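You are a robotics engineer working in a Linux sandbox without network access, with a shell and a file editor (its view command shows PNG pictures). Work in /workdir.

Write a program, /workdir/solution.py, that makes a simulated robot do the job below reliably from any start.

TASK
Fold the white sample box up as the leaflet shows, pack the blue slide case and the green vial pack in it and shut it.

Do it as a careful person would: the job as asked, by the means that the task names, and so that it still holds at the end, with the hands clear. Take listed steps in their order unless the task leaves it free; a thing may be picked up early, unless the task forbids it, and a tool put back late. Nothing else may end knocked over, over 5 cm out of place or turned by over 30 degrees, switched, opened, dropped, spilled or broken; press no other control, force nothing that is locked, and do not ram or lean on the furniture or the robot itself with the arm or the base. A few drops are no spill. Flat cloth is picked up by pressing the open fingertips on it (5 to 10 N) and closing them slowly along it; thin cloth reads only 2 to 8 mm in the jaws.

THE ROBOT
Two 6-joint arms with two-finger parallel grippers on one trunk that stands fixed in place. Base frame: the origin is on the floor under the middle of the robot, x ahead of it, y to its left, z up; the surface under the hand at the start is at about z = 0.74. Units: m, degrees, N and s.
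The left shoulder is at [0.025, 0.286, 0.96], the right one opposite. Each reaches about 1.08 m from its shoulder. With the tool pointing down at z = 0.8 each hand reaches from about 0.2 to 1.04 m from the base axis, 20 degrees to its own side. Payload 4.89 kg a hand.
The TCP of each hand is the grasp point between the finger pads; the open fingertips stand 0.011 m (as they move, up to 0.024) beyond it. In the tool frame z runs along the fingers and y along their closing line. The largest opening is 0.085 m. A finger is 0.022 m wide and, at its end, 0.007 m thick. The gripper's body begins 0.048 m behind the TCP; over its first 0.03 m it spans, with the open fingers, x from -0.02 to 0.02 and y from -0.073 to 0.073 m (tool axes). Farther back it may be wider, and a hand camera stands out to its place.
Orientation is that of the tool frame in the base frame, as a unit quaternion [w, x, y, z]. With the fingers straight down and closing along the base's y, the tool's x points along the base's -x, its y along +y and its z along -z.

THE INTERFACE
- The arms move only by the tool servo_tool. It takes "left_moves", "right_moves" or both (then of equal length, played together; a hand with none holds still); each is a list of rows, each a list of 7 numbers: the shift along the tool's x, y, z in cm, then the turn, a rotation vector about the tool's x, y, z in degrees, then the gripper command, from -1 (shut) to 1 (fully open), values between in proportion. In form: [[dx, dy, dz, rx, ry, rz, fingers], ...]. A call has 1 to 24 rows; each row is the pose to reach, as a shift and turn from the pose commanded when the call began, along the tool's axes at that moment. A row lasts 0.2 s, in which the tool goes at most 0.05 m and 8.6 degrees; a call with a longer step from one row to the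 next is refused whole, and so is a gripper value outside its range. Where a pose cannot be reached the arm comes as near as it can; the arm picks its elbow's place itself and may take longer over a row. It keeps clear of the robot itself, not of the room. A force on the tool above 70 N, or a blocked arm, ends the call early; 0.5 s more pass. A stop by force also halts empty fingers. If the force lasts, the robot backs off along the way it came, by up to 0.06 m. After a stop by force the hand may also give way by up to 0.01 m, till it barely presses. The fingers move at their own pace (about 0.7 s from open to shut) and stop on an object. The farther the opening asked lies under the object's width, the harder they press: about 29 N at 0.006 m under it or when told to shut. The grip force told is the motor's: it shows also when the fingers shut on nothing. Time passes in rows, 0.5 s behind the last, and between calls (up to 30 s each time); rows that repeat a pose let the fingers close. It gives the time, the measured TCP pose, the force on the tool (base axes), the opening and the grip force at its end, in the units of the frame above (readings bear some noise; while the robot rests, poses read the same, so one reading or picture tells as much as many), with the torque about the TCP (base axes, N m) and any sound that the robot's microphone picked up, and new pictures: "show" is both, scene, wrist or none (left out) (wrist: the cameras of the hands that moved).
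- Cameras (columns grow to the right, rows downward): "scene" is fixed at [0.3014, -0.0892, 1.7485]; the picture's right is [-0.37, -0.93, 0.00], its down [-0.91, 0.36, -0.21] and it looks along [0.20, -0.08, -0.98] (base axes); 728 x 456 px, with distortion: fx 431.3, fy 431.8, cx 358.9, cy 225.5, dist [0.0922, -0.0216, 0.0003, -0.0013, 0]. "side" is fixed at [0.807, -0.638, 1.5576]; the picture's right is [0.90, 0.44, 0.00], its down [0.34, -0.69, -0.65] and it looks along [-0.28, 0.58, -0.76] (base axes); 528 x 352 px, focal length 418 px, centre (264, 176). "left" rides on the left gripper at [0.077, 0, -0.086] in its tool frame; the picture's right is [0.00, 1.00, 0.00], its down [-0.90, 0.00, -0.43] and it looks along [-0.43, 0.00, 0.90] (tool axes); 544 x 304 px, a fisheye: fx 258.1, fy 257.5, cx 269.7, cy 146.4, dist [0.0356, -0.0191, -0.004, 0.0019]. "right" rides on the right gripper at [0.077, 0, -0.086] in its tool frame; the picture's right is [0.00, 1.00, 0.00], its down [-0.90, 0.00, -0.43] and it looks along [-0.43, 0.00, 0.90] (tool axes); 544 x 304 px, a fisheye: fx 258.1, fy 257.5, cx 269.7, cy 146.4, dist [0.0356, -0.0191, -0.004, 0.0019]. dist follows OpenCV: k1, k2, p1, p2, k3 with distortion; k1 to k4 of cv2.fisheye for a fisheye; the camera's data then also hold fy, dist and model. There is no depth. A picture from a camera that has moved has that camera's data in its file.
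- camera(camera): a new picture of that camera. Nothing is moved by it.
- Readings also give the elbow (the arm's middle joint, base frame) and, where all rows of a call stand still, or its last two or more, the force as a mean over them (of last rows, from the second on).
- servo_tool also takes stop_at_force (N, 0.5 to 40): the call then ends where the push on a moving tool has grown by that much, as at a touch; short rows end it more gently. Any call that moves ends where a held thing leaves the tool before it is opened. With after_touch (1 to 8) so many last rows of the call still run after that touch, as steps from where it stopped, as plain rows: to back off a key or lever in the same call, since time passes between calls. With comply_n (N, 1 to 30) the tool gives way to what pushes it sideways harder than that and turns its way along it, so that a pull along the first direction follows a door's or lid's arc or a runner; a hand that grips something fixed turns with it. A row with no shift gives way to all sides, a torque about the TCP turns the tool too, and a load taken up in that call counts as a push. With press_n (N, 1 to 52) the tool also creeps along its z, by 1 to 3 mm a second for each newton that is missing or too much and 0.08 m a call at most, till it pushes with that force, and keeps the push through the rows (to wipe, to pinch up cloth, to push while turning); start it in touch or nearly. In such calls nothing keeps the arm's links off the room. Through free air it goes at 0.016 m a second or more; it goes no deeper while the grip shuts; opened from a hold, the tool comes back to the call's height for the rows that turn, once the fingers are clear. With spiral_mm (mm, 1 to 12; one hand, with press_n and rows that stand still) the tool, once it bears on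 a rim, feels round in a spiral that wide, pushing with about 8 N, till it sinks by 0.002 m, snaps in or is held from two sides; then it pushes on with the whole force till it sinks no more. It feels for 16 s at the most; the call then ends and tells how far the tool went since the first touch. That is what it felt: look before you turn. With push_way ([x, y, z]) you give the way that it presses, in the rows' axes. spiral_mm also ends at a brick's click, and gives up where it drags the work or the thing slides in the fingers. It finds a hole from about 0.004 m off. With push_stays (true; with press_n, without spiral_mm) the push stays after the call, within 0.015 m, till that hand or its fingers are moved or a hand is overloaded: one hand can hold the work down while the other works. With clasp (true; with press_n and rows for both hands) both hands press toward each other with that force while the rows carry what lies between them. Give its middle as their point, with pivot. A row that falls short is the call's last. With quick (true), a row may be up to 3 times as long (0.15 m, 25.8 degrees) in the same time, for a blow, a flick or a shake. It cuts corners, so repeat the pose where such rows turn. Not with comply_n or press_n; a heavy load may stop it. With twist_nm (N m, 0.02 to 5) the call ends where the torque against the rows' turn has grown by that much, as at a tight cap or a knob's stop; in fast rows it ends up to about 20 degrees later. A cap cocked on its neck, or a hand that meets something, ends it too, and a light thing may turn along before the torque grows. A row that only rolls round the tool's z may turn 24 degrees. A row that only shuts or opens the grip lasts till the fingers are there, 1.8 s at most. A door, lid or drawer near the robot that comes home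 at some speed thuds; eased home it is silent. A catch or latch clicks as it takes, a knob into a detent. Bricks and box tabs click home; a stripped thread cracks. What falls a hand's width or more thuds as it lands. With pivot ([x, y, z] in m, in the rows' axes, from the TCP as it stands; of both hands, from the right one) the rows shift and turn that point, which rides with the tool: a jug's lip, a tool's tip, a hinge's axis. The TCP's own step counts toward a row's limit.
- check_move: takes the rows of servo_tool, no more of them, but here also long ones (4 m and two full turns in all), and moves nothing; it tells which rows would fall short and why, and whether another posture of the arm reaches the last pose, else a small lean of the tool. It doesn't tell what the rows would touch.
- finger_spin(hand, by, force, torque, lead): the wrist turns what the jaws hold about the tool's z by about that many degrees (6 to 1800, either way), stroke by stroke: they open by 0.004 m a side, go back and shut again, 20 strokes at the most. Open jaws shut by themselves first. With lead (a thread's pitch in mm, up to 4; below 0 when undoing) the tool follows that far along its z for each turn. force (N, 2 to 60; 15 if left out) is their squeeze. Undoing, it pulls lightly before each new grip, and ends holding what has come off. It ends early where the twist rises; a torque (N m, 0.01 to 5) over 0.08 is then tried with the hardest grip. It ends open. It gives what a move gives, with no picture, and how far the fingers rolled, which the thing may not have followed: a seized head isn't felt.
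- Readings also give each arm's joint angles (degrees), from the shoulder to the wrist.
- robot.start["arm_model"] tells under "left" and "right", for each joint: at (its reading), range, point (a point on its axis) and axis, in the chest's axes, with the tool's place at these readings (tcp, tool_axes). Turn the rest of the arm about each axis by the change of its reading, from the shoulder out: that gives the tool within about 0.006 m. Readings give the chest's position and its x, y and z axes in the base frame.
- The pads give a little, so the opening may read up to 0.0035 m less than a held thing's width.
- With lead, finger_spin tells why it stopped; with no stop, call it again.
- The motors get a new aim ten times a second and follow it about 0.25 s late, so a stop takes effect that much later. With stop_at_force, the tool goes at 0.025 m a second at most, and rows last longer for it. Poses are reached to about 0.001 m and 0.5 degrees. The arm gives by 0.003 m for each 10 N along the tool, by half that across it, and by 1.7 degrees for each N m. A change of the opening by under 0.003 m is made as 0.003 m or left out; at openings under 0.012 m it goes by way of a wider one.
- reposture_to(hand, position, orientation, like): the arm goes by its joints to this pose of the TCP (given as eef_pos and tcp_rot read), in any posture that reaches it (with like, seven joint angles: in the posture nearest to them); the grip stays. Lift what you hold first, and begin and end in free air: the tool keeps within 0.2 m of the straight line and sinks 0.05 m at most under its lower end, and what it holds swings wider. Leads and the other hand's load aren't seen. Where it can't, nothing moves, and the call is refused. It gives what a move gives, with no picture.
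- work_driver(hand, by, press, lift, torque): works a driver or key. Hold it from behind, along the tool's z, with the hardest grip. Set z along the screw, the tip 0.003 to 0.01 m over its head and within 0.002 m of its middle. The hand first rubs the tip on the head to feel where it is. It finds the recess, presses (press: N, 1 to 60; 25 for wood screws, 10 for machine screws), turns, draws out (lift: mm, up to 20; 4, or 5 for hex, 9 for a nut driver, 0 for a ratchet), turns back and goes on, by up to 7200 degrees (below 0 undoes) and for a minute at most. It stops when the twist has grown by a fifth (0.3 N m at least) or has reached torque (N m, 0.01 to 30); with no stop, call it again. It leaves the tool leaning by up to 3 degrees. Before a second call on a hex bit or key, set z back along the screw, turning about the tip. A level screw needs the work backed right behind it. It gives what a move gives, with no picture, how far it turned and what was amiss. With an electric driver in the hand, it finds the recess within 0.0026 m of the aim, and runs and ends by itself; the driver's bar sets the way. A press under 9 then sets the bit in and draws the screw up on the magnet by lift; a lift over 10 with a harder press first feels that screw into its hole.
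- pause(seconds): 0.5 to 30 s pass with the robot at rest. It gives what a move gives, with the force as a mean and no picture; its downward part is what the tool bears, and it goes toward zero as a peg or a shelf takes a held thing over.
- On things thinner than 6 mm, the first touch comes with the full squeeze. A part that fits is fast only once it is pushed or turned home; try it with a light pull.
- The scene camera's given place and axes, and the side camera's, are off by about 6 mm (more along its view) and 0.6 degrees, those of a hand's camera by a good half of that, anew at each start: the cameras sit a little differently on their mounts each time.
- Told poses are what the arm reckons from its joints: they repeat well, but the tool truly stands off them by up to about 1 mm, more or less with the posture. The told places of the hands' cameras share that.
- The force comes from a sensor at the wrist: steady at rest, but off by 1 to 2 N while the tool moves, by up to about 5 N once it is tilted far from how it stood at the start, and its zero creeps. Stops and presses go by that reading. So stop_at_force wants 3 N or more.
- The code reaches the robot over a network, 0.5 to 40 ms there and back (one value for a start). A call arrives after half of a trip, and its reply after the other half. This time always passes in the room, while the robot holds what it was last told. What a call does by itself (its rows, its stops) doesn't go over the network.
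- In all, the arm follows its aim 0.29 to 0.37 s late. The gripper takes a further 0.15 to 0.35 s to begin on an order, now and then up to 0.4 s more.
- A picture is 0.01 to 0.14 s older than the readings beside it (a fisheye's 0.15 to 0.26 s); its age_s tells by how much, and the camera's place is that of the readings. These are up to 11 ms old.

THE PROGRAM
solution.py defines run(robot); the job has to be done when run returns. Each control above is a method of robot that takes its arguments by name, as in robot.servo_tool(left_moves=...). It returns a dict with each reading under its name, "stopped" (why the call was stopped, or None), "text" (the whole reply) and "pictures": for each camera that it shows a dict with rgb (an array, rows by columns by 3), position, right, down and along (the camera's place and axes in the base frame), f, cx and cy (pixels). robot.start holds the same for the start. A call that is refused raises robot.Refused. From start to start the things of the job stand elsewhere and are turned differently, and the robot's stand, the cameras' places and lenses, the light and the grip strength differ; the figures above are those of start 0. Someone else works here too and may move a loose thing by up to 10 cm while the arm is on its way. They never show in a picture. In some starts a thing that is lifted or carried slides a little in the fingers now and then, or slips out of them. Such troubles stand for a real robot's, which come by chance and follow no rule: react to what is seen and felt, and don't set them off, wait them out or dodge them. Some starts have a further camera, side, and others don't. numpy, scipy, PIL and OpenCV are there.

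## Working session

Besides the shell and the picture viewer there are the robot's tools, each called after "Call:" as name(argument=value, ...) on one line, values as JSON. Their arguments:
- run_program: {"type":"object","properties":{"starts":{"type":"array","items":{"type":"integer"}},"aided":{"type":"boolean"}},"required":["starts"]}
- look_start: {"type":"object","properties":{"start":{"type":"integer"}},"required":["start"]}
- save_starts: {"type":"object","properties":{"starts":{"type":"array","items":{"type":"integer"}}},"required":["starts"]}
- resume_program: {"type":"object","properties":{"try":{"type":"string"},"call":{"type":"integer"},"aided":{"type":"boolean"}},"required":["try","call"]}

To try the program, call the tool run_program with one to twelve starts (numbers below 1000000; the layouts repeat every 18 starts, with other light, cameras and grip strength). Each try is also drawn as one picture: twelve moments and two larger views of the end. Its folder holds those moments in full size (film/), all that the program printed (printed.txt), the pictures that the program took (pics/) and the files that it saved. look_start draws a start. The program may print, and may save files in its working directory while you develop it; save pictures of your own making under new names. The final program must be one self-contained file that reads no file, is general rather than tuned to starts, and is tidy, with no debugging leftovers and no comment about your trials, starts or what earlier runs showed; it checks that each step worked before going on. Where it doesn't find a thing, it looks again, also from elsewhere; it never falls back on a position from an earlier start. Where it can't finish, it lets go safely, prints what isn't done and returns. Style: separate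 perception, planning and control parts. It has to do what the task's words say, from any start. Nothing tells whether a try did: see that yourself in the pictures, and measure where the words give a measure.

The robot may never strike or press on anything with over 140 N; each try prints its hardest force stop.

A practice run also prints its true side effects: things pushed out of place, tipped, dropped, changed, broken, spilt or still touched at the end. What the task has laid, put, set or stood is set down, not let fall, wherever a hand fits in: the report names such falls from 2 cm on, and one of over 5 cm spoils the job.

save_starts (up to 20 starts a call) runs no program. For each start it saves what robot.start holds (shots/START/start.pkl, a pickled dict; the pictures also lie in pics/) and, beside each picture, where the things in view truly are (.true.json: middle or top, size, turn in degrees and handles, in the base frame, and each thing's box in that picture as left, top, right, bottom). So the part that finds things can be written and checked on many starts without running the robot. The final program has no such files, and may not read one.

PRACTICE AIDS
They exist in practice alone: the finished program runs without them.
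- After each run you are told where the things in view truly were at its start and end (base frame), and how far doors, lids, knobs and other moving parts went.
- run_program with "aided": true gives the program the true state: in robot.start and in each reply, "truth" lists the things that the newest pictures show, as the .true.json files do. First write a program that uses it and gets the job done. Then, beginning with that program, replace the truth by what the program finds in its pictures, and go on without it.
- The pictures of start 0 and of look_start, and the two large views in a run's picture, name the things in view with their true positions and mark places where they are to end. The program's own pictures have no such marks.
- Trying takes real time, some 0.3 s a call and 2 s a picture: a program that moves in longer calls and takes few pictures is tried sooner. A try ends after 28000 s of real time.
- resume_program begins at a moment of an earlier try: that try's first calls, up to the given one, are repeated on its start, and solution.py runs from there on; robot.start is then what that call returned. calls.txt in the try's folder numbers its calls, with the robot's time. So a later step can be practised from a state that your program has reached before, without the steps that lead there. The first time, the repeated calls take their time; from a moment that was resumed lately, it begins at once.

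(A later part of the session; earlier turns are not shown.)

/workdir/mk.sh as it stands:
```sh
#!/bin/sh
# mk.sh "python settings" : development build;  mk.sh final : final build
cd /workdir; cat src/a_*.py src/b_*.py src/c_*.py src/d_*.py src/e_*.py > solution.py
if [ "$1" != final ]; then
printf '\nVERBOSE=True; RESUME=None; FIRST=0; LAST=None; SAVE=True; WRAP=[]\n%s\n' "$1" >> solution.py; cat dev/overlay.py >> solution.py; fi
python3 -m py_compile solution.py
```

```bash
cd /workdir; cat src/c_planning.py src/d_control.py
```

```text
# ----------------------------------------------------------------------------- planning

WORK_X, WORK_Y, WORK_YAW = 540., 10., -90.    # where both hands reach all round the blank
GRIP_HEIGHT = 4.    # of the fingertips above a held item's underside
LOW, OVER_WALL = 26., 64.    # of a carried item's underside above the table

# How a hand holds the box down: the hand, its u, the way it leans, how far, and its force.
PIN_FROM_BACK = ('right', 25, 0, 35, 38)
PIN_FROM_FRONT = ('left', -15, 180, 35, 35)

# From where a hand's camera looks at the box: the hand and its fingertips' u and z.
VIEW_OF_FRONT = ('left', -70, 170)
VIEW_OF_TRAY = ('left', -10, 190)
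VIEW_OF_TOP = ('right', 70, 170)
VIEW_OF_BACK = ('right', 150, 215)


def tool(camera, lean=0., toward=None):
    """Tool axes with the fingers down and the camera toward a heading; the top leans that way or another."""
    x = heading(camera)
    upright = np.column_stack([x, np.cross(-UP, x), -UP])
    return turned(np.cross(UP, heading(camera if toward is None else toward)), lean) @ upright


def viewpoint(box, u, z):
    """The pose in which a hand's camera looks straight down on the box's middle line."""
    return box.pose((u, 35, z), tool(-90, 20, 90))


def nearer_hand(frame):
    return 'left' if frame.y > 0 else 'right'


def wrist_heading(direction, near=180):
    """Of a direction and its opposite, the one nearer to a heading: by default the one toward the robot."""
    return near + wrapped(direction - near, 180)


def grips(frame):
    """Camera headings and leans for gripping an item. Near the shoulder only a leaning hand gets down to the table."""
    camera = wrist_heading(frame.yaw)
    cameras = [other for other in (camera, camera - 180, camera + 180) if abs(other - 180) < 135]
    return [(camera, 0)] + [(other, lean) for lean in (-15, -30, -45) for other in cameras]


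def over_item(item, frame, grip, back=0.):
    """The open fingers where they shut across the item's width, or drawn back from there."""
    (camera, lean), opening = grip, item.width + 26
    axes = tool(wrist_heading(frame.yaw, camera), lean)
    place = frame.origin + UP * (GRIP_HEIGHT - FINGER_HALF * cos_sin(lean)[1])
    return place - axes[:, 2] * (back + finger_reach(item.width) - finger_reach(opening)), axes, opening


def hull(points):
    return cv2.convexHull(np.float32(points)[:, :2].copy())


def clearance(item, frame, areas):
    rim = [(u * item.length / 2, v * item.width / 2, 0) for u in np.linspace(-1, 1, 5) for v in (-1, 1)]
    return min(-cv2.pointPolygonTest(area, (x, y), True) for area in areas for x, y, _ in frame.world(rim))


class Room:
    """The free part of the table, between its near edge and the leaflet, and the place to fold the blank in it."""

    def __init__(self, near, far, blank, items):
        things = [footprint(box_solids({}), blank), *(footprint(item.solids, frame) for item, frame in items.items())]
        self.near, self.far = min(near, np.vstack(things)[:, 0].min()), far
        nearest, farthest = self.near + 165, far - 230
        x = np.clip(WORK_X, nearest, farthest) if nearest < farthest else (nearest + farthest) / 2
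        self.place = Frame(x, WORK_Y, WORK_YAW)

    def is_in_place(self, blank):
        return abs(blank.x - self.place.x) < 18 and blank.is_near(self.place, 35, 5)

    def path(self, blank):
        """The frames that the blank goes through to its place, keeping off the leaflet."""
        start, end = blank.world(BLANK_MIDDLE), self.place.world(BLANK_MIDDLE)
        turn = wrapped(self.place.yaw - blank.yaw)
        path = []
        for part in np.linspace(0, 1, 25):
            x, y, _ = start + (end - start) * part
            frame = Frame(x, y, blank.yaw + turn * part).moved(-BLANK_MIDDLE[0], 0)
            frame.x -= max(0, footprint(box_solids({}), frame)[:, 0].max() - self.far + 30) * min(1, part * 12)
            path.append(frame)
        return path

    @staticmethod
    def needed_areas(path):
        """Convex areas that the blank and the fingers sweep along a path, and that the hands need at its end."""
        clamped = np.vstack([corners_of(box_solids({})), *prism(strip(-55, 165, 55, 165), 0)])
        around = (strip(-225, 90, -140, 155), strip(-140, 155, 260, 155),
                  strip(260, 155, 330, 60), strip(330, 45, 480, 45))
        swept = [hull(frame.world(clamped)) for frame in path]
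        return swept + [hull(path[-1].world(prism(outline, 0)[0])) for outline in around]

    def parking_place(self, item, items, areas):
        """The nearest spot where the item is out of the way and can be picked up again."""
        frame = items[item]
        others = [hull(footprint(other.solids, at)) for other, at in items.items() if other != item]
        spots = [Frame(x, y, frame.yaw) for x in np.arange(max(self.near + 80, 360), self.far - 90, 15)
                 for y in np.arange(200, 441, 15) * np.sign(frame.y)]
        spots.sort(key=lambda spot: np.linalg.norm(spot.origin - frame.origin))

        def margin(spot):
            return min(clearance(item, spot, areas), clearance(item, spot, others or areas) - 10, 30)

        return max(spots, key=margin)


def clamp_stroke(path):
    """How to slide the blank by its side edges.

    Returns the left hand's side, the cameras' heading and the part of the path that is within the wrists' range.
    """
    def within_range(camera):
        inside = [abs(wrapped(frame.yaw + camera - 180)) <= 120 for frame in path]
        return path[:(inside + [False]).index(False)]

    camera = max((-90, 90), key=lambda camera: len(within_range(camera)))
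    stroke = within_range(camera)
    return (1 if cos_sin(stroke[len(stroke) // 2].yaw)[0] > 0 else -1), camera, stroke


def way_into_box(box, start):
    """Low points that lead from a place on the table round the raised lid to the side of the tray."""
    u, v, _ = box.local(start.origin)
    if u < 0:
        return [box.world(np.array([u, v, 0]) * min(1, 190 / np.hypot(u, v)))]
    side = np.copysign(170, v)
    return [box.world(point) for point in ((u, np.copysign(max(abs(v), 170), v), 0), (0, side, 0))]


def packing_place(item, box, packed):
    """A place on the tray's floor with room for the fingers, or else on top of what is in the way."""
    others = [hull(outline) for outline in packed.values()]
    for v in sorted(range(-36, 37, 2), key=lambda v: abs(v - item.packed_v)):
        spot = box.moved(1.5, v, 0, CARD)
        if not others or clearance(item, spot, others) > 11:
            return spot
    (other, outline), = packed.items()
    middle = (outline.min(0) + outline.max(0)) / 2
    return box.moved(1.5, np.clip(box.local([*middle, TABLE])[1], -30, 30), 0, CARD + other.height)


class Crease:
    """Poses of the shut fingers in the plane across a crease, given by their leading corner.

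    r runs outward from the crease and z up from the table. A lean tips the hand outward.
    """

    def __init__(self, box, point, out, length, camera):
        self.box, self.length, self.axes = box, length, tool(camera)
        self.point, self.out = np.array([*point, 0.]), heading(out)

    def at(self, r, z, lean=0., opening=0.):
        tilt = turned(np.cross(UP, self.out), lean)
        corner = self.point + self.out * r + UP * z
        return self.box.pose(corner + FINGER_HALF * tilt @ self.out, tilt @ self.axes, opening)

    def behind(self, angle, radius, drop=0., lean=0.):
        """The corner on the back of the panel when that is folded to the angle."""
        c, s = cos_sin(angle)
        return self.at(radius * c + CARD / 2 * s, CARD / 2 * (1 - c) + radius * s - drop, lean)

    def place_of(self, tip):
        offset = self.box.local(tip) - self.point
        return offset @ self.out - FINGER_HALF, offset[2]

    def along(self, force, angle):
        c, s = cos_sin(angle)
        return force @ self.box.axes @ (self.out * c + UP * s)


def ear_pose(box, end, side, angle, z=14., gap=0.):
    """The shut fingers behind an ear; end is -1 for the front and 1 for the back."""
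    c, s = cos_sin(angle)
    along, normal = np.array([end * c, -side * s, 0]), np.array([end * s, side * c, 0])
    thickness = FINGER_HALF * abs(c) + 16 * abs(s)
    crease = np.array([end * 68.3, side * 82.5, z])
    return box.pose(crease + along * 40 + normal * (CARD / 2 + thickness + gap), tool(-90))


def straddle(box, first, second, v=0.):
    """The open hand with its two fingertips' inner edges at these (u, z) points."""
    first, second = np.array(first, float), np.array(second, float)
    (u, z), (du, dz) = (first + second) / 2, second - first
    lean = np.degrees(np.arctan2(dz, abs(du)))
    return box.pose((u, v, z), tool(-90, lean, 180 if du > 0 else 0), np.hypot(du, dz))


def scoop(box, slope, back=0.):
    """The open hand with its lower finger as a ramp under the far end of the lid, which rises at that slope."""
    u, z = 219 * cos_sin(slope) - 19 * cos_sin(37)
    tip = np.array([BACK_U + u + back, max(z, 7.5)])
    return straddle(box, tip, tip + 60 * cos_sin(127))


def fork(panel, u, opening):
    """The hand in line with a raised panel, the fingertips on either side of it at that u."""
    return panel.pose((u, 0, CARD / 2), tool(-90, 90, 0), opening)


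def on_lid(box, slope):
    """(u, z) of a point on top of the lid when the back wall stands and the lid is open by that slope."""
    lid = box.folded(BACK_U, 90).folded(LID_U, 90 - slope)
    return box.local(lid.world((LID_U + 55, 0, 0)))[::2]

# ----------------------------------------------------------------------------- control


class Slipped(Failed):
    """What a hand carried has left it."""


def centre_of(point, axes, opening):
    """The tool's centre point and axes in a pose."""
    return point - axes[:, 2] * finger_reach(opening), axes


class Hands:
    """Moves the arms. A pose is (point between the fingertips, tool axes, opening)."""

    def __init__(self, robot):
        self.robot, self.reading = robot, robot.start
        self.aim = {hand: self.tcp(hand) for hand in SIDES}
        self.opening = {hand: min(WIDE, self.width(hand)) for hand in SIDES}
        self.zero = {hand: np.zeros(3) for hand in SIDES}
        self.adrift = set()
        self.clicks = 0

    def tcp(self, hand):
        w, x, y, z = self.reading[f'{hand}_tcp_rot']
        return np.array(self.reading[f'{hand}_eef_pos']) * 1000, Rotation.from_quat([x, y, z, w]).as_matrix()

    def tip(self, hand):
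        point, axes = self.tcp(hand)
        return point + axes[:, 2] * finger_reach(self.opening[hand])

    def pose(self, hand):
        point, axes = self.aim[hand]
        return point + axes[:, 2] * finger_reach(self.opening[hand]), axes, self.opening[hand]

    def width(self, hand):
        return self.reading[f'{hand}_width'] * 1000

    def force(self, hand):
        return np.array(self.reading[f'{hand}_contact_force']) - self.zero[hand]

    def tare(self, hand):
        self.zero[hand] = self.zero[hand] + self.force(hand)

    def note(self, reading):
        """Keeps a reading and counts the clicks that were heard."""
        self.reading = reading
        self.clicks += reading['text'].partition('heard')[2].count('click')

    def wait(self, seconds):
        self.note(self.robot.pause(seconds=seconds))

    def between(self, hand, poses, step, turn):
        """The poses, with more between them so that none is farther than a step from the last."""
        path = [self.pose(hand)]
        for point, axes, opening in poses:
            legs = [(point, axes)]
            first, last = (np.degrees(np.arctan2(a[1, 0], a[0, 0])) % 360 for a in (path[-1][1], axes))
            if abs(last - first) > 120:
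                legs.insert(0, ((path[-1][0] + point) / 2, tool((first + last) / 2)))
            for end, end_axes in legs:
                start, start_axes, _ = path[-1]
                spin = Rotation.from_matrix(start_axes.T @ end_axes).as_rotvec(degrees=True)
                count = int(np.ceil(max(np.linalg.norm(end - start) / step, np.linalg.norm(spin) / turn, .01) - 1e-6))
                path += [(start + (end - start) * k / count, start_axes @ turned(spin, k / count), opening)
                         for k in range(1, count + 1)]
        return path[1:]

    def rows(self, hand, path):
        """The path as rows for servo_tool."""
        start, start_axes = self.aim[hand]
        rows = []
        for point, axes, opening in path:
            shift = (centre_of(point, axes, opening)[0] - start) @ start_axes
            spin = Rotation.from_matrix(start_axes.T @ axes).as_rotvec(degrees=True)
            rows.append([float(value) for value in (*shift / 10, *spin, 2 * opening / WIDE - 1)])
        return rows

    def reaches(self, hand, poses):
        return 'fall short' not in self.robot.check_move(**{f'{hand}_moves': self.rows(hand, poses)})['text']

    def play(self, paths, **options):
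        """Runs the paths together. Returns why they were stopped, or None.

        A stop or a press shifts the robot's own aim, so the hand counts as adrift till it is measured in free air.
        """
        count = max(map(len, paths.values()))
        for first in range(0, count, 24):
            moves = {}
            for hand, path in paths.items():
                part = (path + path[-1:] * count)[first:min(first + 24, count)]
                moves[f'{hand}_moves'] = self.rows(hand, part)
                self.aim[hand], self.opening[hand] = centre_of(*part[-1]), part[-1][2]
            self.note(self.robot.servo_tool(**moves, **options))
            stopped = self.reading['stopped']
            for hand in paths:
                gap = np.linalg.norm(self.tcp(hand)[0] - self.aim[hand][0])
                if gap > 22 and not (stopped or options or hand in self.adrift):
                    stopped = f'the {hand} hand fell short'
                if stopped or 'press_n' in options or gap > 22:
                    self.aim[hand] = self.tcp(hand)
                    self.adrift.add(hand)
                elif np.linalg.norm(self.force(hand)) < 2.5 and (hand in self.adrift or gap > 2):
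                    self.aim[hand] = self.tcp(hand)
                    self.adrift.discard(hand)
            if stopped:
                return stopped
        return None

    def go(self, hand, *poses, step=35., turn=8., rest=0, **options):
        """Goes through the poses, by so many mm and degrees a row at most, and rests at the last for some rows."""
        path = self.between(hand, poses, step, turn)
        stopped = self.play({hand: path + path[-1:] * rest}, **options)
        if stopped:
            raise (Slipped if 'held thing' in stopped else Failed)(stopped)

    def go_on(self, hand, *poses, **options):
        """Like go, for open fingers between which card comes and goes."""
        for pose in poses:
            for _ in range(4):
                try:
                    self.go(hand, pose, **options)
                    break
                except Slipped:
                    continue

    def go_both(self, poses, step=35.):
        stopped = self.play({hand: self.between(hand, path, step, 8.) for hand, path in poses.items()})
        if stopped:
            raise Failed(stopped)

    def feel(self, hand, pose, newtons, step=1.2):
        """Goes slowly toward the pose; tells whether something was met."""
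        return bool(self.play({hand: self.between(hand, [pose], step, 8.)}, stop_at_force=newtons))

    def lift(self, hand, rise):
        """Goes straight up into free air, from a press too."""
        point, axes, opening = self.pose(hand)
        self.go_on(hand, (point + UP * rise, axes, opening), rest=1)
        self.aim[hand] = self.tcp(hand)
        self.adrift.discard(hand)

    def back_out(self, hand):
        """Lets go of what the fingers pinch, and draws them back the way they point."""
        self.aim[hand] = self.tcp(hand)
        if self.opening[hand] < max(self.width(hand) - 2, 1):
            self.grip(hand, min(self.width(hand) + 12, WIDE))
        point, axes, opening = self.pose(hand)
        self.go_on(hand, (point - axes[:, 2] * np.clip(TABLE + 235 - point[2], 1, 100), axes, opening))
        self.lift(hand, 10)

    def grip(self, hand, opening):
        """Changes the opening while the wrist stays where it is."""
        point, axes = self.aim[hand]
        self.go_on(hand, (point + axes[:, 2] * finger_reach(opening), axes, opening), rest=3)

    def press(self, hand, newtons):
        """Presses straight down and keeps the push till the hand is moved."""
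        way = [float(value) for value in -UP @ self.aim[hand][1]]
        self.go(hand, self.pose(hand), rest=4, press_n=newtons, push_way=way, push_stays=True)
```

```bash
cd /workdir; sed -n 1,300p src/e_job.py
```

```text
# ----------------------------------------------------------------------------- the job

ATTEMPTS = 5


def both(panel, value):
    return {f'{side} {panel}': value for side in SIDES}


def sign_of(panel):
    return SIDES[panel.split()[0]]


class Job:
    """The steps of the job. Each one looks first, so it can be begun again after a mishap."""

    def __init__(self, robot):
        self.hands, self.eyes = Hands(robot), Eyes(robot)
        self.room = None
        self.box = None
        self.folds = dict.fromkeys(PANELS, 0.)
        self.loose = ()
        self.pinned = None
        self.load = None
        self.packing = False
        self.packed = {}

    def steps(self):
        return [('make room for the blank', self.make_room),
                ('fold the sides up', self.fold_sides),
                ('fold the front ears in', self.fold_front_ears),
                ('raise the front wall', self.raise_front_wall),
                ('roll the inner wall in and click its tabs home', self.lock_front_wall),
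                ('fold the back ears in', self.fold_back_ears),
                ('raise the back wall and the lid', self.raise_lid),
                ("fold the lid's wings and flap in", self.fold_wings_and_flap),
                ('pack the slide case and the vial pack', self.pack),
                ('shut the lid', self.shut_lid)]

    def is_flat(self):
        return max(self.folds.values()) < 20

    def let_go(self):
        """Sets down what is carried and takes both hands clear."""
        self.pinned = None
        if self.load:
            with suppress(Failed):
                self.put_back(*self.load)
        for hand in [*SIDES] * 2:    # one arm may be in the other's way at first
            with suppress(Failed):
                self.hands.back_out(hand)
                self.step_aside(hand)

    # Looking

    def step_aside(self, *hands):
        """Takes the hands up and out of the scene camera's way."""
        paths = {}
        for hand in hands or SIDES:
            point, axes, opening = self.hands.pose(hand)
            above = np.array([point[0], point[1], max(point[2], TABLE + 200)])
            paths[hand] = [(above, axes, opening), (np.array([400, 520 * SIDES[hand], TABLE + 250]), tool(180), 0.)]
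        self.hands.go_both(paths)

    def shot_from(self, hand, *poses):
        self.hands.go(hand, *poses, rest=2)
        return self.eyes.take(hand)

    def shot_of_box(self, hand, u, z):
        return self.shot_from(hand, viewpoint(self.box, u, z))

    def overview(self):
        """Shots of the whole table: first from the scene camera, then from the hands."""
        self.step_aside()
        yield self.eyes.take('scene')
        for hand, side in SIDES.items():
            shots = [self.shot_from(hand, (np.array([x, side * y, TABLE + 320]), tool(180), 0.))
                     for x, y in ((400, 330), (540, 330), (500, 60))]
            self.step_aside(hand)
            yield from shots

    def search(self, name, find, shots=()):
        """What find(shot) first gives, in the shots at hand or in new ones."""
        for shot in chain(shots, self.overview()):
            if found := find(shot):
                return found
        raise Failed(f'the {name} was not found')

    def locate(self, item, shots=()):
        return self.search(item.name, partial(self.eyes.find_item, item), shots)

    def survey(self, wanted):
        """Finds the box and returns the wanted items' frames. A folded box looks alike from all sides."""
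        shots = [next(self.overview())]
        yaws = range(-180, 180, 5) if self.is_flat() else self.box.yaw + np.arange(-40, 41, 5)
        find_box = partial(self.eyes.search_box, folds=self.folds, loose=self.loose, yaws=yaws)
        self.box = self.search('box', find_box, shots).frame
        return {item: self.locate(item, shots) for item in wanted}

    def look(self, view, loose=(), expected=()):
        """Finds the box anew, and the angles of its loose creases: with a hand's camera, or else from above."""
        self.loose, folds = tuple(loose), {**self.folds, **dict(expected)}
        shot = self.shot_of_box(*view)
        fit = self.eyes.find_box(shot, self.box, folds, self.loose)
        if fit is None:
            self.unpin()
            shot = next(self.overview())
            fit = self.eyes.find_box(shot, self.box, folds, self.loose)
        if fit is None or not fit.frame.is_near(self.box, 20, 8):
            raise Failed('the box is not where it was')
        self.box, self.folds = fit.frame, fit.folds
        return shot

    def calibrate(self):
        """Measures the cameras' errors on the flat blank, which has to lie still for that, and then the free room."""
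        for _ in range(ATTEMPTS):
            blank = self.search('blank', self.eyes.search_blank).frame
            shots = [self.eyes.take('scene')]
            above = blank.world((40, 0, 200))
            for hand in SIDES:
                shots += [self.shot_from(hand, (above, tool(180 + turn * SIDES[hand]), 0.)) for turn in (90, 0, -90)]
                self.step_aside(hand)
            fit = self.eyes.fit_blank(shots, blank)
            if fit and self.search('blank', self.eyes.search_blank).frame.is_near(blank, 8, 2):
                self.eyes.correct_mounts(fit)
                items = self.survey(ITEMS)
                self.room = Room(*self.eyes.free_depth(self.eyes.take('scene'), self.box), self.box, items)
                return
        raise Failed('the blank was not recognised from near by')

    # Making room

    def make_room(self):
        """Moves the items out of the way and, while it is flat, brings the blank to its place."""
        if self.room is None:
            self.calibrate()
        for _ in range(10):
            items = self.survey(() if self.packing else ITEMS)
            must_slide = self.is_flat() and not self.room.is_in_place(self.box)
            path = self.room.path(self.box) if must_slide else [self.box]
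            areas = self.room.needed_areas(path)
            in_the_way = [item for item, frame in items.items() if clearance(item, frame, areas) < 8]
            if in_the_way:
                self.park(in_the_way[0], items, areas)
            elif must_slide:
                self.slide_blank(path)
            else:
                return
        raise Failed('no room could be made round the box')

    def park(self, item, items, areas):
        hand, spot = nearer_hand(items[item]), self.room.parking_place(item, items, areas)
        frame = self.pick(hand, item, items[item], self.choose_grip(item, items[item]))
        self.carry(hand, [frame.origin, spot.origin], LOW)
        self.set_down(hand, item, spot, LOW)

    def slide_blank(self, path):
        """Slides the blank over the table between both hands' open fingertips."""
        hands = self.hands
        left_side, camera, path = clamp_stroke(path)

        def poses(frames, gap, z):
            v = left_side * (130 + FINGER_HALF + gap)
            return {hand: [frame.pose((0, side * v, z), tool(camera), WIDE) for frame in frames]
                    for hand, side in SIDES.items()}

        hands.go_both(poses(path[:1], 10, 130))
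        hands.go_both(poses(path[:1], 10, 8))
        hands.go_both(poses(path[:1], 10, .8), 2.5)
        hands.go_both(poses(path[:1], -.7, .8), 2.5)
        hands.go_both(poses(path, -.7, .8))
        hands.go_both(poses(path[-1:], 6, .8), 4.)
        hands.go_both(poses(path[-1:], 6, 80))

    # Carrying

    def choose_grip(self, item, frame):
        """The most upright grip that the nearer arm can take."""
        for grip in grips(frame):
            if self.hands.reaches(nearer_hand(frame), [over_item(item, frame, grip, back) for back in (190, 65, -10)]):
                return grip
        raise Failed(f'the {item.name} is out of reach')

    def pick(self, hand, item, frame, grip):
        """Grips the item across its width, looking again till it is seen to lie still. Returns where it lay."""
        hands = self.hands
        hands.go(hand, over_item(item, frame, grip, 190))
        for _ in range(ATTEMPTS):
            shot = self.shot_from(hand, over_item(item, frame, grip, 65))
            expected, frame = frame, self.eyes.find_item(item, shot, frame)
            if frame is None:
                break
            if frame.is_near(expected, 10, 8, 180):
                hands.go(hand, over_item(item, frame, grip, 48))
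                if hands.feel(hand, over_item(item, frame, grip), 6, 4.):
                    break
                hands.grip(hand, item.width - 7)
                if abs(hands.width(hand) - item.width + 1) > 4:
                    break
                self.load = hand, item, frame
                return frame
        raise Failed(f'the {item.name} was not gripped')

    def carry(self, hand, places, height, camera=None):
        """Takes the held item over the places with its underside at that height."""
        _, axes, opening = self.hands.pose(hand)
        poses = [(np.array([x, y, TABLE + height + GRIP_HEIGHT]), axes, opening) for x, y, _ in places]
        turn = [] if camera is None else [(poses[-1][0], tool(camera), opening)]
        self.hands.go(hand, *poses, *turn)

    def set_down(self, hand, item, target, height):
        """Takes the held item to the target at that height and sets it down, however it has shifted in the fingers."""
        hands = self.hands
        point, axes, opening = hands.pose(hand)
        held = self.eyes.find_item(item, self.eyes.take(hand), Frame(*point[:2], 0, point[2] - GRIP_HEIGHT), held=True)
        along = np.cross(UP, axes[:, 1])
        place = target.origin - along * (np.clip((held.origin - point) @ along, -35, 35) if held else 0.)
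        self.carry(hand, [point, place], height)
        if not hands.feel(hand, (place + UP * (GRIP_HEIGHT + 8), axes, opening), 8, 5.):
            hands.feel(hand, (place, axes, opening), 8)
        if hands.tip(hand)[2] > target.z + item.height + 4:
            raise Failed(f'the {item.name} met something on its way down')
        self.load = None
        hands.grip(hand, item.width + 6)
        hands.lift(hand, 80)

    def put_back(self, hand, item, frame):
        """Sets an item that is still in the fingers down where it was taken from."""
        self.load = None
        if self.hands.width(hand) > item.width - 5:
            self.carry(hand, [self.hands.tip(hand), *way_into_box(self.box, frame)[::-1], frame.origin], OVER_WALL)
            self.set_down(hand, item, frame, LOW)

    # Folding

    def is_pinned(self, pin):
        return self.pinned == pin and self.hands.force(pin[0])[2] > pin[-1] / 2

    def pin(self, pin):
        """Holds the box down with one hand's shut fingers."""
        hand, u, toward, lean, newtons = pin
        hands, axes = self.hands, tool(toward, lean)
        self.unpin()
        touch = CARD + FINGER_HALF * cos_sin(lean)[1]
        hands.go(hand, *[self.box.pose((u, 0, z), axes) for z in (90, touch + 12, touch + 4)])
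        hands.feel(hand, self.box.pose((u, 0, touch - 4), axes), 4)
        hands.press(hand, newtons)
        self.pinned = pin

    def unpin(self):
        if self.pinned:
            self.hands.lift(self.pinned[0], 85)
        self.pinned = None

    def fold_till(self, least, fold, pin, view, also_loose=()):
        """Folds the panels one by one till a look shows each of them at its least angle.

        fold(panel) returns the angle at which the panel should come to rest.
        """
        if self.pinned not in (None, pin):
            self.pin(pin)
        for _ in range(2 * len(least) + 2):
            self.look(view, [*also_loose, *least])
            short = [panel for panel, angle in least.items() if self.folds[panel] < angle]
            if not short:
                return
            if self.is_pinned(pin):
                self.folds[short[0]] = fold(short[0])
            else:
                self.pin(pin)
        raise Failed(f'the {short[0]} did not stay folded')

    def pry(self, hand, crease, angles, push=13.):
        """Lifts a panel by pushing on its edge, if that lies on the table, so that a finger will fit under it."""
        hands, length = self.hands, crease.length
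        hands.go(hand, *[crease.at(length + 7, z) for z in (70, 12, 4)])
        hands.tare(hand)
        for _ in range(3):
            hands.feel(hand, crease.at(length + 7, -4), 3, .8)
            floor = crease.place_of(hands.tip(hand))[1] - .3
            if floor < 1.2:
                break
        r = length + 1
        for _ in range(7):
            hands.go(hand, crease.at(r, floor), step=3., rest=1)
            force = crease.along(hands.force(hand), 0)
            if force > push - 2.5:
                break
            r -= np.clip((push - force) * .33, .7, 3.5)
        else:
            return
        error = crease.place_of(hands.tip(hand))[0] - length
        crease.point, r = crease.point + crease.out * error, r - error
        for last, angle in zip((0, *angles), angles):
            hands.go(hand, crease.behind((last + angle) / 2, r, -floor), crease.behind(angle, r, -floor))
            force = crease.along(hands.force(hand), angle)
            if force < 2:
                break
            r -= np.clip((push - force) * .3, -2, 2.5)
```

```bash
cd /workdir; sed -n 300,600p src/e_job.py; cat dev/overlay.py
```

```text
            r -= np.clip((push - force) * .3, -2, 2.5)

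    def fold_panel(self, hand, crease, start, over, lean=0.):
        """Folds a panel past its angle and holds it there, as card springs back. A lean gets the fingers under it."""
        hands, length = self.hands, crease.length
        leans = {angle: np.interp(angle, [0, 80], [lean, 0]) for angle in range(start, 90, 8)}
        up = [crease.behind(angle, length - 2 - tilt / 7, 9, tilt) for angle, tilt in leans.items()]
        down = [crease.behind(angle, length - 11) for angle in np.linspace(90, over, (over - 90) // 8 + 2)]
        hands.go(hand, *up, *down, rest=1)
        hands.wait(5)
        hands.go(hand, *down[::-1], crease.at(.7 * length, length - 11), crease.at(.7 * length, 75))
        return over * REST_SHARE

    def fold_ear(self, hand, end, side, over):
        hands = self.hands
        hands.go(hand, ear_pose(self.box, end, side, 0, 75, 14), ear_pose(self.box, end, side, 0, gap=14))
        arc = [ear_pose(self.box, end, side, angle) for angle in np.linspace(0, over, 16)]
        hands.go(hand, *arc)
        hands.wait(4)
        hands.go(hand, *arc[:5:-1], ear_pose(self.box, end, side, 60, 75))
        return over * REST_SHARE

    def fold_sides(self):
        def fold(panel):
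            side = sign_of(panel)
            crease = Crease(self.box, (-10, side * SIDE_V), side * 90, 48.6, -90)
            self.pry('left', crease, (3, 10, 19, 29, 39, 48))
            self.hands.go('left', crease.behind(36, 50.6), crease.at(54.6, 29), crease.at(54.6, 2.5))
            return self.fold_panel('left', crease, 14, 136)

        self.fold_till(both('side', 65), fold, PIN_FROM_BACK, VIEW_OF_FRONT)

    def fold_front_ears(self):
        self.fold_till(both('front ear', 60), lambda panel: self.fold_ear('left', -1, sign_of(panel), 160),
                       PIN_FROM_BACK, VIEW_OF_FRONT, both('side', 0))

    def raise_front_wall(self):
        hands = self.hands

        def fold(_):
            hands.go('left', self.box.pose((-190, 0, 110), tool(180)))
            crease = Crease(self.box, (-122, 0), 180, 51, 180)
            if self.folds['front wall'] < 12:
                self.pry('left', crease, (3, 10, 19, 28, 37, 45, 52))
                hands.wait(2)
                hands.go('left', crease.behind(46, 53))
            hands.go('left', crease.at(59, 30), crease.at(63, 12, 30))
            crease = Crease(self.box, (FRONT_U, 0), 180, 101.2, 180)
            arc = [crease.behind(angle, radius=np.interp(angle, [10, 30, 60, 90], [97, 93, 88, 85]),
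                                 drop=np.interp(angle, [10, 30, 90], [6, 8, 0]),
                                 lean=np.interp(angle, [30, 90], [30, 10]))
                   for angle in (10, 20, 30, 42, 54, 66, 78, 90)]
            hands.go('left', *arc, step=8.)
            hands.wait(2)
            hands.go('left', crease.at(30, 80), crease.at(95, 75), crease.at(110, 130))
            self.folds.update({'wall top': 7, 'inner wall': 11})
            return 40

        self.fold_till({'front wall': 28}, fold, PIN_FROM_BACK, VIEW_OF_FRONT, both('side', 0))

    def lock_front_wall(self):
        locked = {**both('side', 89.7), 'front wall': 89.5, 'wall top': 90, 'inner wall': 90}
        self.unpin()
        for _ in range(3):
            clicked = self.hands.clicks >= 2
            self.look(VIEW_OF_FRONT, ['front wall', *both('side', 0)], locked if clicked else ())
            if clicked and self.folds['front wall'] > 80:
                self.folds.update(locked)
                return
            self.roll_inner_wall()
            self.seat_tabs()
        raise Failed('the tabs did not click home')

    def roll_inner_wall(self):
        """The right hand holds a side upright; the left one turns the inner wall in and pinches it to the front wall.

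        The inner finger rises as it closes, so that it does not drag the tabs onto the floor.
        """
        hands, box, axes = self.hands, self.box, tool(0, 30)
        hands.go('right', box.pose((20, -88, 75), axes, 50), rest=2)
        hands.go('right', box.pose((20, -88, 16), axes, 50))
        pinch = [box.pose((20, v, 16), axes, opening) for v, opening in ((-85, 30), (-SIDE_V, 12), (-SIDE_V, 0))]
        hands.go_on('right', *pinch, step=1.5, rest=1)
        hands.press('right', 15)
        approach = [((-215, 120), (-182, 155)), ((-215, 50), (-182, 85)), ((-205, 22), (-172, 57)),
                    ((-153, 27), (-120, 62)), ((-115, 42), (-82, 77)), ((-88, 46), (-55, 82))]
        roll = [((-77, 42), (-43, 77)), ((-76, 30), (-39, 66)), ((-75, 22), (-38, 56)),
                ((-75, 19), (-39, 47)), ((-74.5, 17), (-40, 36)), ((-74, 17), (-42, 24)),
                ((-76, 16), (-45, 12)), ((-75, 16), (-53, 14)), ((-74, 16), (-60, 16))]
        hands.go('left', *[straddle(box, *tips, -30) for tips in approach])
        hands.go_on('left', *[straddle(box, *tips, -30) for tips in roll], step=4., turn=3.)
        hands.go_on('left', box.pose((-68.5, -30, 17), tool(-90)), rest=4)
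        self.folds.update({'front wall': 50, 'wall top': 40, 'inner wall': 60})
        hands.grip('right', 30)
        hands.lift('right', 75)

    def seat_tabs(self):
        """Presses on the top of the pinched wall and eases the pinch, so that the tabs slip into their slots."""
        hands, box, axes = self.hands, self.box, tool(0, 20, 45)
        hands.go('right', box.pose((-20, 60, 90), axes), box.pose((-70, 60, 75), axes), box.pose((-70, 60, 62), axes))
        hands.feel('right', box.pose((-70, 60, 48), axes), 4)
        hands.press('right', 45)
        hands.grip('left', 16)
        hands.lift('right', 50)
        hands.go('right', box.pose((60, 60, 120), tool(-90)), box.pose((150, 0, 170), tool(-90)))
        hands.grip('left', 30 if hands.clicks >= 2 else WIDE)
        hands.lift('left', 100)

    def fold_back_ears(self):
        self.fold_till(both('back ear', 60), lambda panel: self.fold_ear('right', 1, sign_of(panel), 166),
                       PIN_FROM_FRONT, VIEW_OF_BACK)

    def raise_lid(self):
        """The right hand gets a finger under the lid's end, pinches it, draws the lid taut and swings it upright."""
        hands = self.hands

        def fold(_):
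            box, slope = self.box, self.folds['back wall'] - 4
            if slope < 6:
                crease, slope = Crease(box, (LID_U, 0), 0, 173, 0), 0
                hands.go('right', box.pose((297, 0, 190), tool(0)))
                self.pry('right', crease, (.8, 2.5, 5, 9, 14, 20, 26, 33), 10)
                hands.wait(2)
                hands.go('right', crease.behind(27, 178), crease.at(200, 110))
            hands.go('right', scoop(box, 45, 90), scoop(box, slope, 35), scoop(box, slope))
            hands.go_on('right', *[scoop(box, angle) for angle in np.linspace(slope, 40, 6)], step=12.)
            hands.go_on('right', fork(box.folded(BACK_U, 40), 264, 14), step=12., rest=2)
            hands.grip('right', 0)
            arc = [fork(box.folded(BACK_U, angle), 270, 0) for angle in range(40, 97, 4)]
            hands.go('right', *arc, rest=1)
            hands.wait(4)
            hands.go('right', *arc[:1:-1])
            self.release_lid(box.folded(BACK_U, 48))
            return 45

        self.fold_till({'back wall': 35}, fold, PIN_FROM_FRONT, VIEW_OF_BACK)

    def pinch_lid(self, lid, u):
        self.hands.go('right', fork(lid, 335, 70), fork(lid, u + finger_reach(0) - finger_reach(70), 70))
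        self.hands.grip('right', 0)

    def release_lid(self, lid):
        self.hands.grip('right', 40)
        self.hands.go_on('right', fork(lid, 335, 40))

    def fold_wings_and_flap(self):
        least = {**both('wing', 70), 'flap': 30}

        def fold(panel):
            lid = self.box.folded(BACK_U, self.folds['back wall'])
            if panel == 'flap':
                return self.fold_flap(lid)
            self.fold_wings(lid, [wing for wing in both('wing', 0) if self.folds[wing] < least[wing]])
            return self.folds[panel]

        self.fold_till(least, fold, PIN_FROM_FRONT, VIEW_OF_BACK)
        self.unpin()

    def fold_wings(self, lid, wings):
        """The right hand holds the lid by its far end while the left one folds the wings."""
        hands = self.hands
        self.pinch_lid(lid, 232)
        self.unpin()
        hands.go('left', lid.pose((208, 0, 110), tool(-90)))
        for wing in wings:
            crease = Crease(lid, (208, sign_of(wing) * WING_V), sign_of(wing) * 90, 40, -90)
            hands.go('left', crease.at(55, 75, 20), crease.at(55, -15, 35))
            self.folds[wing] = self.fold_panel('left', crease, -10, 158, 35)
        hands.go('left', self.box.pose((-40, 0, 170), tool(-90, 35, 180)), self.box.pose((-40, 0, 170), tool(180, 35)))
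        self.release_lid(lid)

    def fold_flap(self, lid):
        """The right hand pinches the flap and turns it about its crease."""
        hands = self.hands
        self.pinch_lid(lid, 258)
        arc = [fork(lid.folded(FLAP_U, angle), 258, 0) for angle in range(0, 97, 8)]
        hands.go('right', *arc, rest=1)
        hands.wait(2)
        hands.go('right', *arc[:7:-1])
        hands.grip('right', 25)
        hands.lift('right', 60)
        return 50

    # Packing and shutting

    def look_into_tray(self):
        shot = self.look(VIEW_OF_TRAY, ['back wall'])
        for item in ITEMS:
            if (outline := self.eyes.find_in_tray(item, shot, self.box)) is not None:
                self.packed[item] = outline

    def put_in(self, item, target):
        box, frame = self.box, self.locate(item)
        _, lean = self.choose_grip(item, frame)
        if lean:    # only upright fingers fit into the tray
            self.park(item, {item: frame}, self.room.needed_areas([box]))
            frame = self.locate(item)
        hand, camera = nearer_hand(frame), wrist_heading(frame.yaw)
        frame = self.pick(hand, item, frame, (camera, 0))
        self.carry(hand, [frame.origin, *way_into_box(box, frame)], LOW, wrist_heading(box.yaw, camera))
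        self.set_down(hand, item, target, OVER_WALL)
        if hand != VIEW_OF_TRAY[0]:
            self.step_aside(hand)

    def pack(self):
        self.packing = True
        self.look_into_tray()
        for item in ITEMS:
            if item not in self.packed:
                self.put_in(item, packing_place(item, self.box, self.packed))
                self.look_into_tray()
            if item not in self.packed:
                raise Failed(f'the {item.name} does not lie in the box')

    def shut_lid(self):
        for _ in range(3):
            self.look(VIEW_OF_TRAY, ['back wall', 'lid'])
            self.tuck_lid_in()
            shot = self.shot_of_box(*VIEW_OF_TOP)
            self.step_aside()
            if self.eyes.lid_is_flush(shot, self.box):
                return
        raise Failed('the lid did not stay shut')

    def tuck_lid_in(self):
        """The right hand brings the back wall up and the lid down; the left one backs the box and guides the flap."""
        hands, box = self.hands, self.box
        front = Crease(box, (-73.3, 0), 180, 0, 180)
        hands.go('left', front.at(20, 110, 45, WIDE), front.at(12, 46, 45, WIDE), front.at(0, 46, 45, WIDE))
        hands.go('right', box.pose((330, 0, 200), tool(-90)), straddle(box, (320, 70), (283, 120)))
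        approach = [((215, 45), (178, 95)), ((185, 40), (150, 90)), ((150, 48), (115, 98))]
        hands.go_on('right', *[straddle(box, *tips) for tips in approach], step=15.)
        lower_tips = {90: (105, 53), 70: (85, 48), 55: (76, 42), 44: (74.5, 37), 34: (74.5, 33), 24: (74.5, 30)}
        for slope, lower in lower_tips.items():
            hands.go_on('right', straddle(box, lower, on_lid(box, slope)), step=8., turn=5.)
        hands.go('left', front.at(22, 50, 30), front.at(28, 72))
        hands.go('left', *[front.at(r, z) for r, z in ((15, 72), (9, 63), (3, 56), (-5, 56), (-13.5, 56))], step=4.)
        for slope in (17, 10):
            hands.go_on('right', straddle(box, (74.5, 25), on_lid(box, slope)), step=2., turn=2.)
        hands.go('left', front.at(10, 58), front.at(10, 100), front.at(-45, 100), front.at(-45, 75))
        hands.feel('left', front.at(-45, 50.5), 12, 3.)
        hands.wait(3)
        hands.go_on('right', straddle(box, (95, 35), (30, 85)), straddle(box, (150, 80), (85, 130)))
        hands.lift('left', 60)
        self.step_aside('left')


def attempt(job, step, refused):
    """Does a step; after a mishap it lets go, looks round and begins again. Returns the last trouble, or None."""
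    trouble = None
    for _ in range(ATTEMPTS):
        try:
            if trouble:
                job.let_go()
                job.make_room()
            step()
            return None
        except (Failed, refused) as error:
            trouble = error
    return trouble


def run(robot):
    job = Job(robot)
    steps = job.steps()
    for index, (_, step) in enumerate(steps):
        trouble = attempt(job, step, robot.Refused)
        if trouble:
            with suppress(Failed, robot.Refused):
                job.let_go()
            print(f'Stopped: {trouble}. Not done:', '; '.join(name for name, _ in steps[index:]))
            return
    print('The box is folded, packed and shut.')


# ================= development overlay =================
import pickle, os
SHORT = {'left side': 'Ls', 'right side': 'Rs', 'left front ear': 'Lfe', 'right front ear': 'Rfe', 'left back ear': 'Lbe', 'right back ear': 'Rbe', 'front wall': 'fw', 'wall top': 'wt', 'inner wall': 'iw', 'back wall': 'bw', 'lid': 'lid', 'left lid wing': 'Lw', 'right lid wing': 'Rw', 'lid flap': 'flap'}
def truth(r):
    return {t['name'].replace('white sample box', '').strip() or 'box': t for t in r.get('truth', [])}
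def true_frame(T):
    b = T['box']; c = np.array(b['centre']) * 1000
    ax = {'left side': (-0.0, 81.4), 'right side': (0, -81.4), 'back wall': (71.7, 0), 'front wall': (-71.7, 0)}
    P = [(np.zeros(2), c[:2])] + [(np.array(v), np.array(T[k]['pivot'][:2]) * 1000) for k, v in ax.items() if k in T]
    if 'lid' in T and abs(T.get('back wall', {'now': 9})['now']) < 2 and abs(T['lid']['now']) < 2: P.append((np.array([186.2, 0]), np.array(T['lid']['centre'][:2]) * 1000))
    a = np.array([p[0] for p in P]); w = np.array([p[1] for p in P]); am, wm = a.mean(0), w.mean(0); a = a - am; w = w - wm
    yaw = np.degrees(np.arctan2(np.sum(a[:, 0] * w[:, 1] - a[:, 1] * w[:, 0]), np.sum(a * w))) if len(P) > 2 else b['yaw'] + 90
    o = wm - turned(UP, yaw)[:2, :2] @ am
    return Frame(o[0], o[1], yaw)
LOG = []; DEV = {'T': {}, 'n': 0, 'angles': {}, 'calls': 0}
def note(job, tag, hand=None):
    r = job.hands.reading; T = truth(r); s = f"{r['time']:.0f}s c{DEV['calls']} {tag}"
    if hand and job.box: s += f" tip {np.round(job.box.local(job.hands.tip(hand)), 1).tolist()} F {np.round(job.hands.force(hand) @ job.box.axes, 1).tolist()}"
    ch = {v: round(T[k]['now']) for k, v in SHORT.items() if k in T and abs(T[k]['now'] - DEV['angles'].get(v, 0)) > 1.5}
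    DEV['angles'].update(ch); s += ' ' + ' '.join(f'{k}={v}' for k, v in ch.items())
    if 'box' in T and job.box:
        t = true_frame(T); s += f" box{np.round(job.box.local(t.origin))[:2].astype(int).tolist()},{wrapped(t.yaw - job.box.yaw):.0f}" + (f" tilt{T['box']['tilt']}" if T['box']['tilt'] else '')
    print(s)
class Spy:
    def __init__(self, robot): self.r = robot; self.start = robot.start; self.Refused = robot.Refused
    def __getattr__(self, name):
        def call(**kw):
            DEV['calls'] += 1
            out = getattr(self.r, name)(**kw)
            if 'truth' in out: DEV['T'] = truth(out)
            if name == 'camera': LOG.append({'camera': kw['camera'], 'picture': out['pictures'][kw['camera']], 'truth': out.get('truth'), 'folds': dict(DEV['job'].folds), 'loose': DEV['job'].loose, 'box': vars(DEV['job'].box) if DEV['job'].box else None, 'call': DEV['calls'], 'step': DEV.get('step')})
            if name == 'servo_tool':
                F = max(np.linalg.norm(out[h + '_contact_force']) for h in SIDES)
                with open('trace.txt', 'a') as f:
                    job = DEV['job']; fr = job.box or Frame(0, 0, 0)
                    hs = [h for h in SIDES if h + '_moves' in kw]
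                    f.write(f"c{DEV['calls']} {out['time']:.0f}s " + ' '.join(f"{h[0]} {np.round(fr.local(np.array(out[h + '_eef_pos']) * 1000 + Rotation.from_quat(np.roll(out[h + '_tcp_rot'], -1)).as_matrix()[:, 2] * finger_reach(job.hands.opening[h])), 1).tolist()} F{np.round(np.array(out[h + '_contact_force']) @ fr.axes, 1).tolist()} w{out[h + '_width'] * 1000:.0f}" for h in hs)
                            + ' ' + ' '.join(f"{v}={DEV['T'][k]['now']:.0f}" for k, v in SHORT.items() if k in DEV['T'] and abs(DEV['T'][k]['now']) > 1.5) + (' STOP ' + out['stopped'][:60] if out['stopped'] else '') + (' HEARD' + out['text'].partition('heard')[2][:25].split('\n')[0] if 'heard' in out['text'] else '') + '\n')
            return out
        return call
def wrap(name):
    inner = getattr(Job, name)
    def outer(self, *a, **k):
        out = inner(self, *a, **k); note(self, name); return out
    setattr(Job, name, outer)
for _n in WRAP: wrap(_n)
def err(f):
    if 'box' not in DEV['T'] or len([k for k in ('left side', 'right side', 'back wall', 'front wall') if k in DEV['T']]) < 2: return ''
    t = true_frame(DEV['T']); return f"err {np.round(t.local(f.origin)[:2], 1).tolist()},{wrapped(f.yaw - t.yaw):.1f}"
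def trace(s):
    with open('trace.txt', 'a') as f: f.write(s + '\n')
def _fb(self, shot, guess, folds, loose, inner=Eyes.find_box):
    f = inner(self, shot, guess, folds, loose); inv = {k.replace('lid wing', 'wing').replace('lid flap', 'flap'): k for k in SHORT}
    trace(f"  box {shot[0]} " + ('None' if f is None else f"share {f.share:.2f} {err(f.frame)} at {f.frame.x:.0f},{f.frame.y:.0f},{f.frame.yaw:.0f} " + ' '.join(f"{SHORT[inv[k]]} {f.folds[k]:.0f}/{DEV['T'].get(inv[k], {}).get('now', '')}" for k in loose)))
    return f
Eyes.find_box = _fb
def _fi(self, item, shot, near=None, held=False, inner=Eyes.find_item):
    f = inner(self, item, shot, near, held); t = DEV['T'].get(item.name)
    trace(f"  {item.colour} {shot[0]} " + ('None' if f is None else f"at {f.x:.0f},{f.y:.0f},{f.z - TABLE:.0f},{f.yaw:.0f}") + (f" true {np.round(np.array(t['centre']) * 1000 - [0, 0, TABLE + 9]).tolist()} {t['yaw'] % 180} tilt {t.get('tilt')}" if t else ''))
    return f
Eyes.find_item = _fi
def _ft(self, item, shot, box, inner=Eyes.find_in_tray):
    o = inner(self, item, shot, box); q = None if o is None else box.local(np.insert(o, 2, 0, axis=1))[:, :2]
    trace(f'  tray {item.colour} ' + ('None' if o is None else f'{np.round(q.min(0))} {np.round(q.max(0))}')); return o
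Eyes.find_in_tray = _ft
def _cal(self, shots, blank, inner=Eyes.fit_blank):
    f = inner(self, shots, blank); trace(f"  calib {len(shots)} " + (f"{f.share:.2f} {f.frame.x:.1f},{f.frame.y:.1f},{f.frame.yaw:.1f} " + str({k: np.round(v, 1).tolist() for k, v in f.mounts.items()}) if f else 'None')); return f
Eyes.fit_blank = _cal
_init = Failed.__init__
def _loud(self, *a):
    _init(self, *a)
    if not isinstance(self, Slipped) or DEV.get('step') in (0, 8): note(DEV['job'], f'!! {str(a[0])[:110]}'); trace(f'  !! {a[0]}')
Failed.__init__ = _loud
def run(robot):
    job = DEV['job'] = Job(Spy(robot)); steps = job.steps()
    if RESUME: RESUME(job)
    try:
        for index, (name, step) in list(enumerate(steps))[FIRST:LAST]:
            DEV['step'] = index; trace(f'== {index} {name}')
            trouble = attempt(job, step, robot.Refused)
            if trouble:
                note(job, f'FAILED in {name}: {str(trouble)[:200]}'); return
            if VERBOSE: note(job, f'== {index}')
        note(job, 'DONE')
    finally:
        if SAVE: pickle.dump({'log': LOG, 'mounts': job.eyes.mounts, 'room': job.room and vars(job.room) | {'place': vars(job.room.place)}}, open('log.pkl', 'wb'))
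STATES = [{}, {}, both('side', 77), both('front ear', 90), {'front wall': 40, 'wall top': 7, 'inner wall': 11},
          {**both('side', 89.5), 'front wall': 90, 'wall top': 90, 'inner wall': 90}, both('back ear', 94), {'back wall': 43}, {**both('wing', 88), 'flap': 50}, {}]
def resume_from(folder):
    def hook(job):
        for s in STATES[:FIRST + 1]: job.folds.update(s)
        L = pickle.load(open(f'/workdir/runs/{folder}/log.pkl', 'rb')); job.eyes.mounts = L['mounts']
        job.room = Room.__new__(Room); vars(job.room).update(L.get('room') or {'near': 290, 'far': 798, 'place': {'x': 540, 'y': 10, 'yaw': -90}}); job.room.place = Frame(**job.room.place)
        DEV['T'] = truth(job.hands.robot.r.start)
        if 'box' not in DEV['T']: job.eyes.take('scene')
        job.box = true_frame(DEV['T'])
        if FIRST > 4: job.hands.clicks = 2
        if FIRST == 9: job.packing = True
    return hook
if isinstance(RESUME, str): RESUME = resume_from(RESUME)
if 'EXP' in globals():
    Job.steps = lambda self: [('exp', lambda: EXP(self))] * 12
    LAST = FIRST + 1
```

```bash
cd /workdir; ./mk.sh "ATTEMPTS=5"; tail -c 300 solution.py | head -3
```

```text
    job.box = true_frame(DEV['T'])
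        if FIRST > 4: job.hands.clicks = 2
        if FIRST == 9: job.packing = True
```

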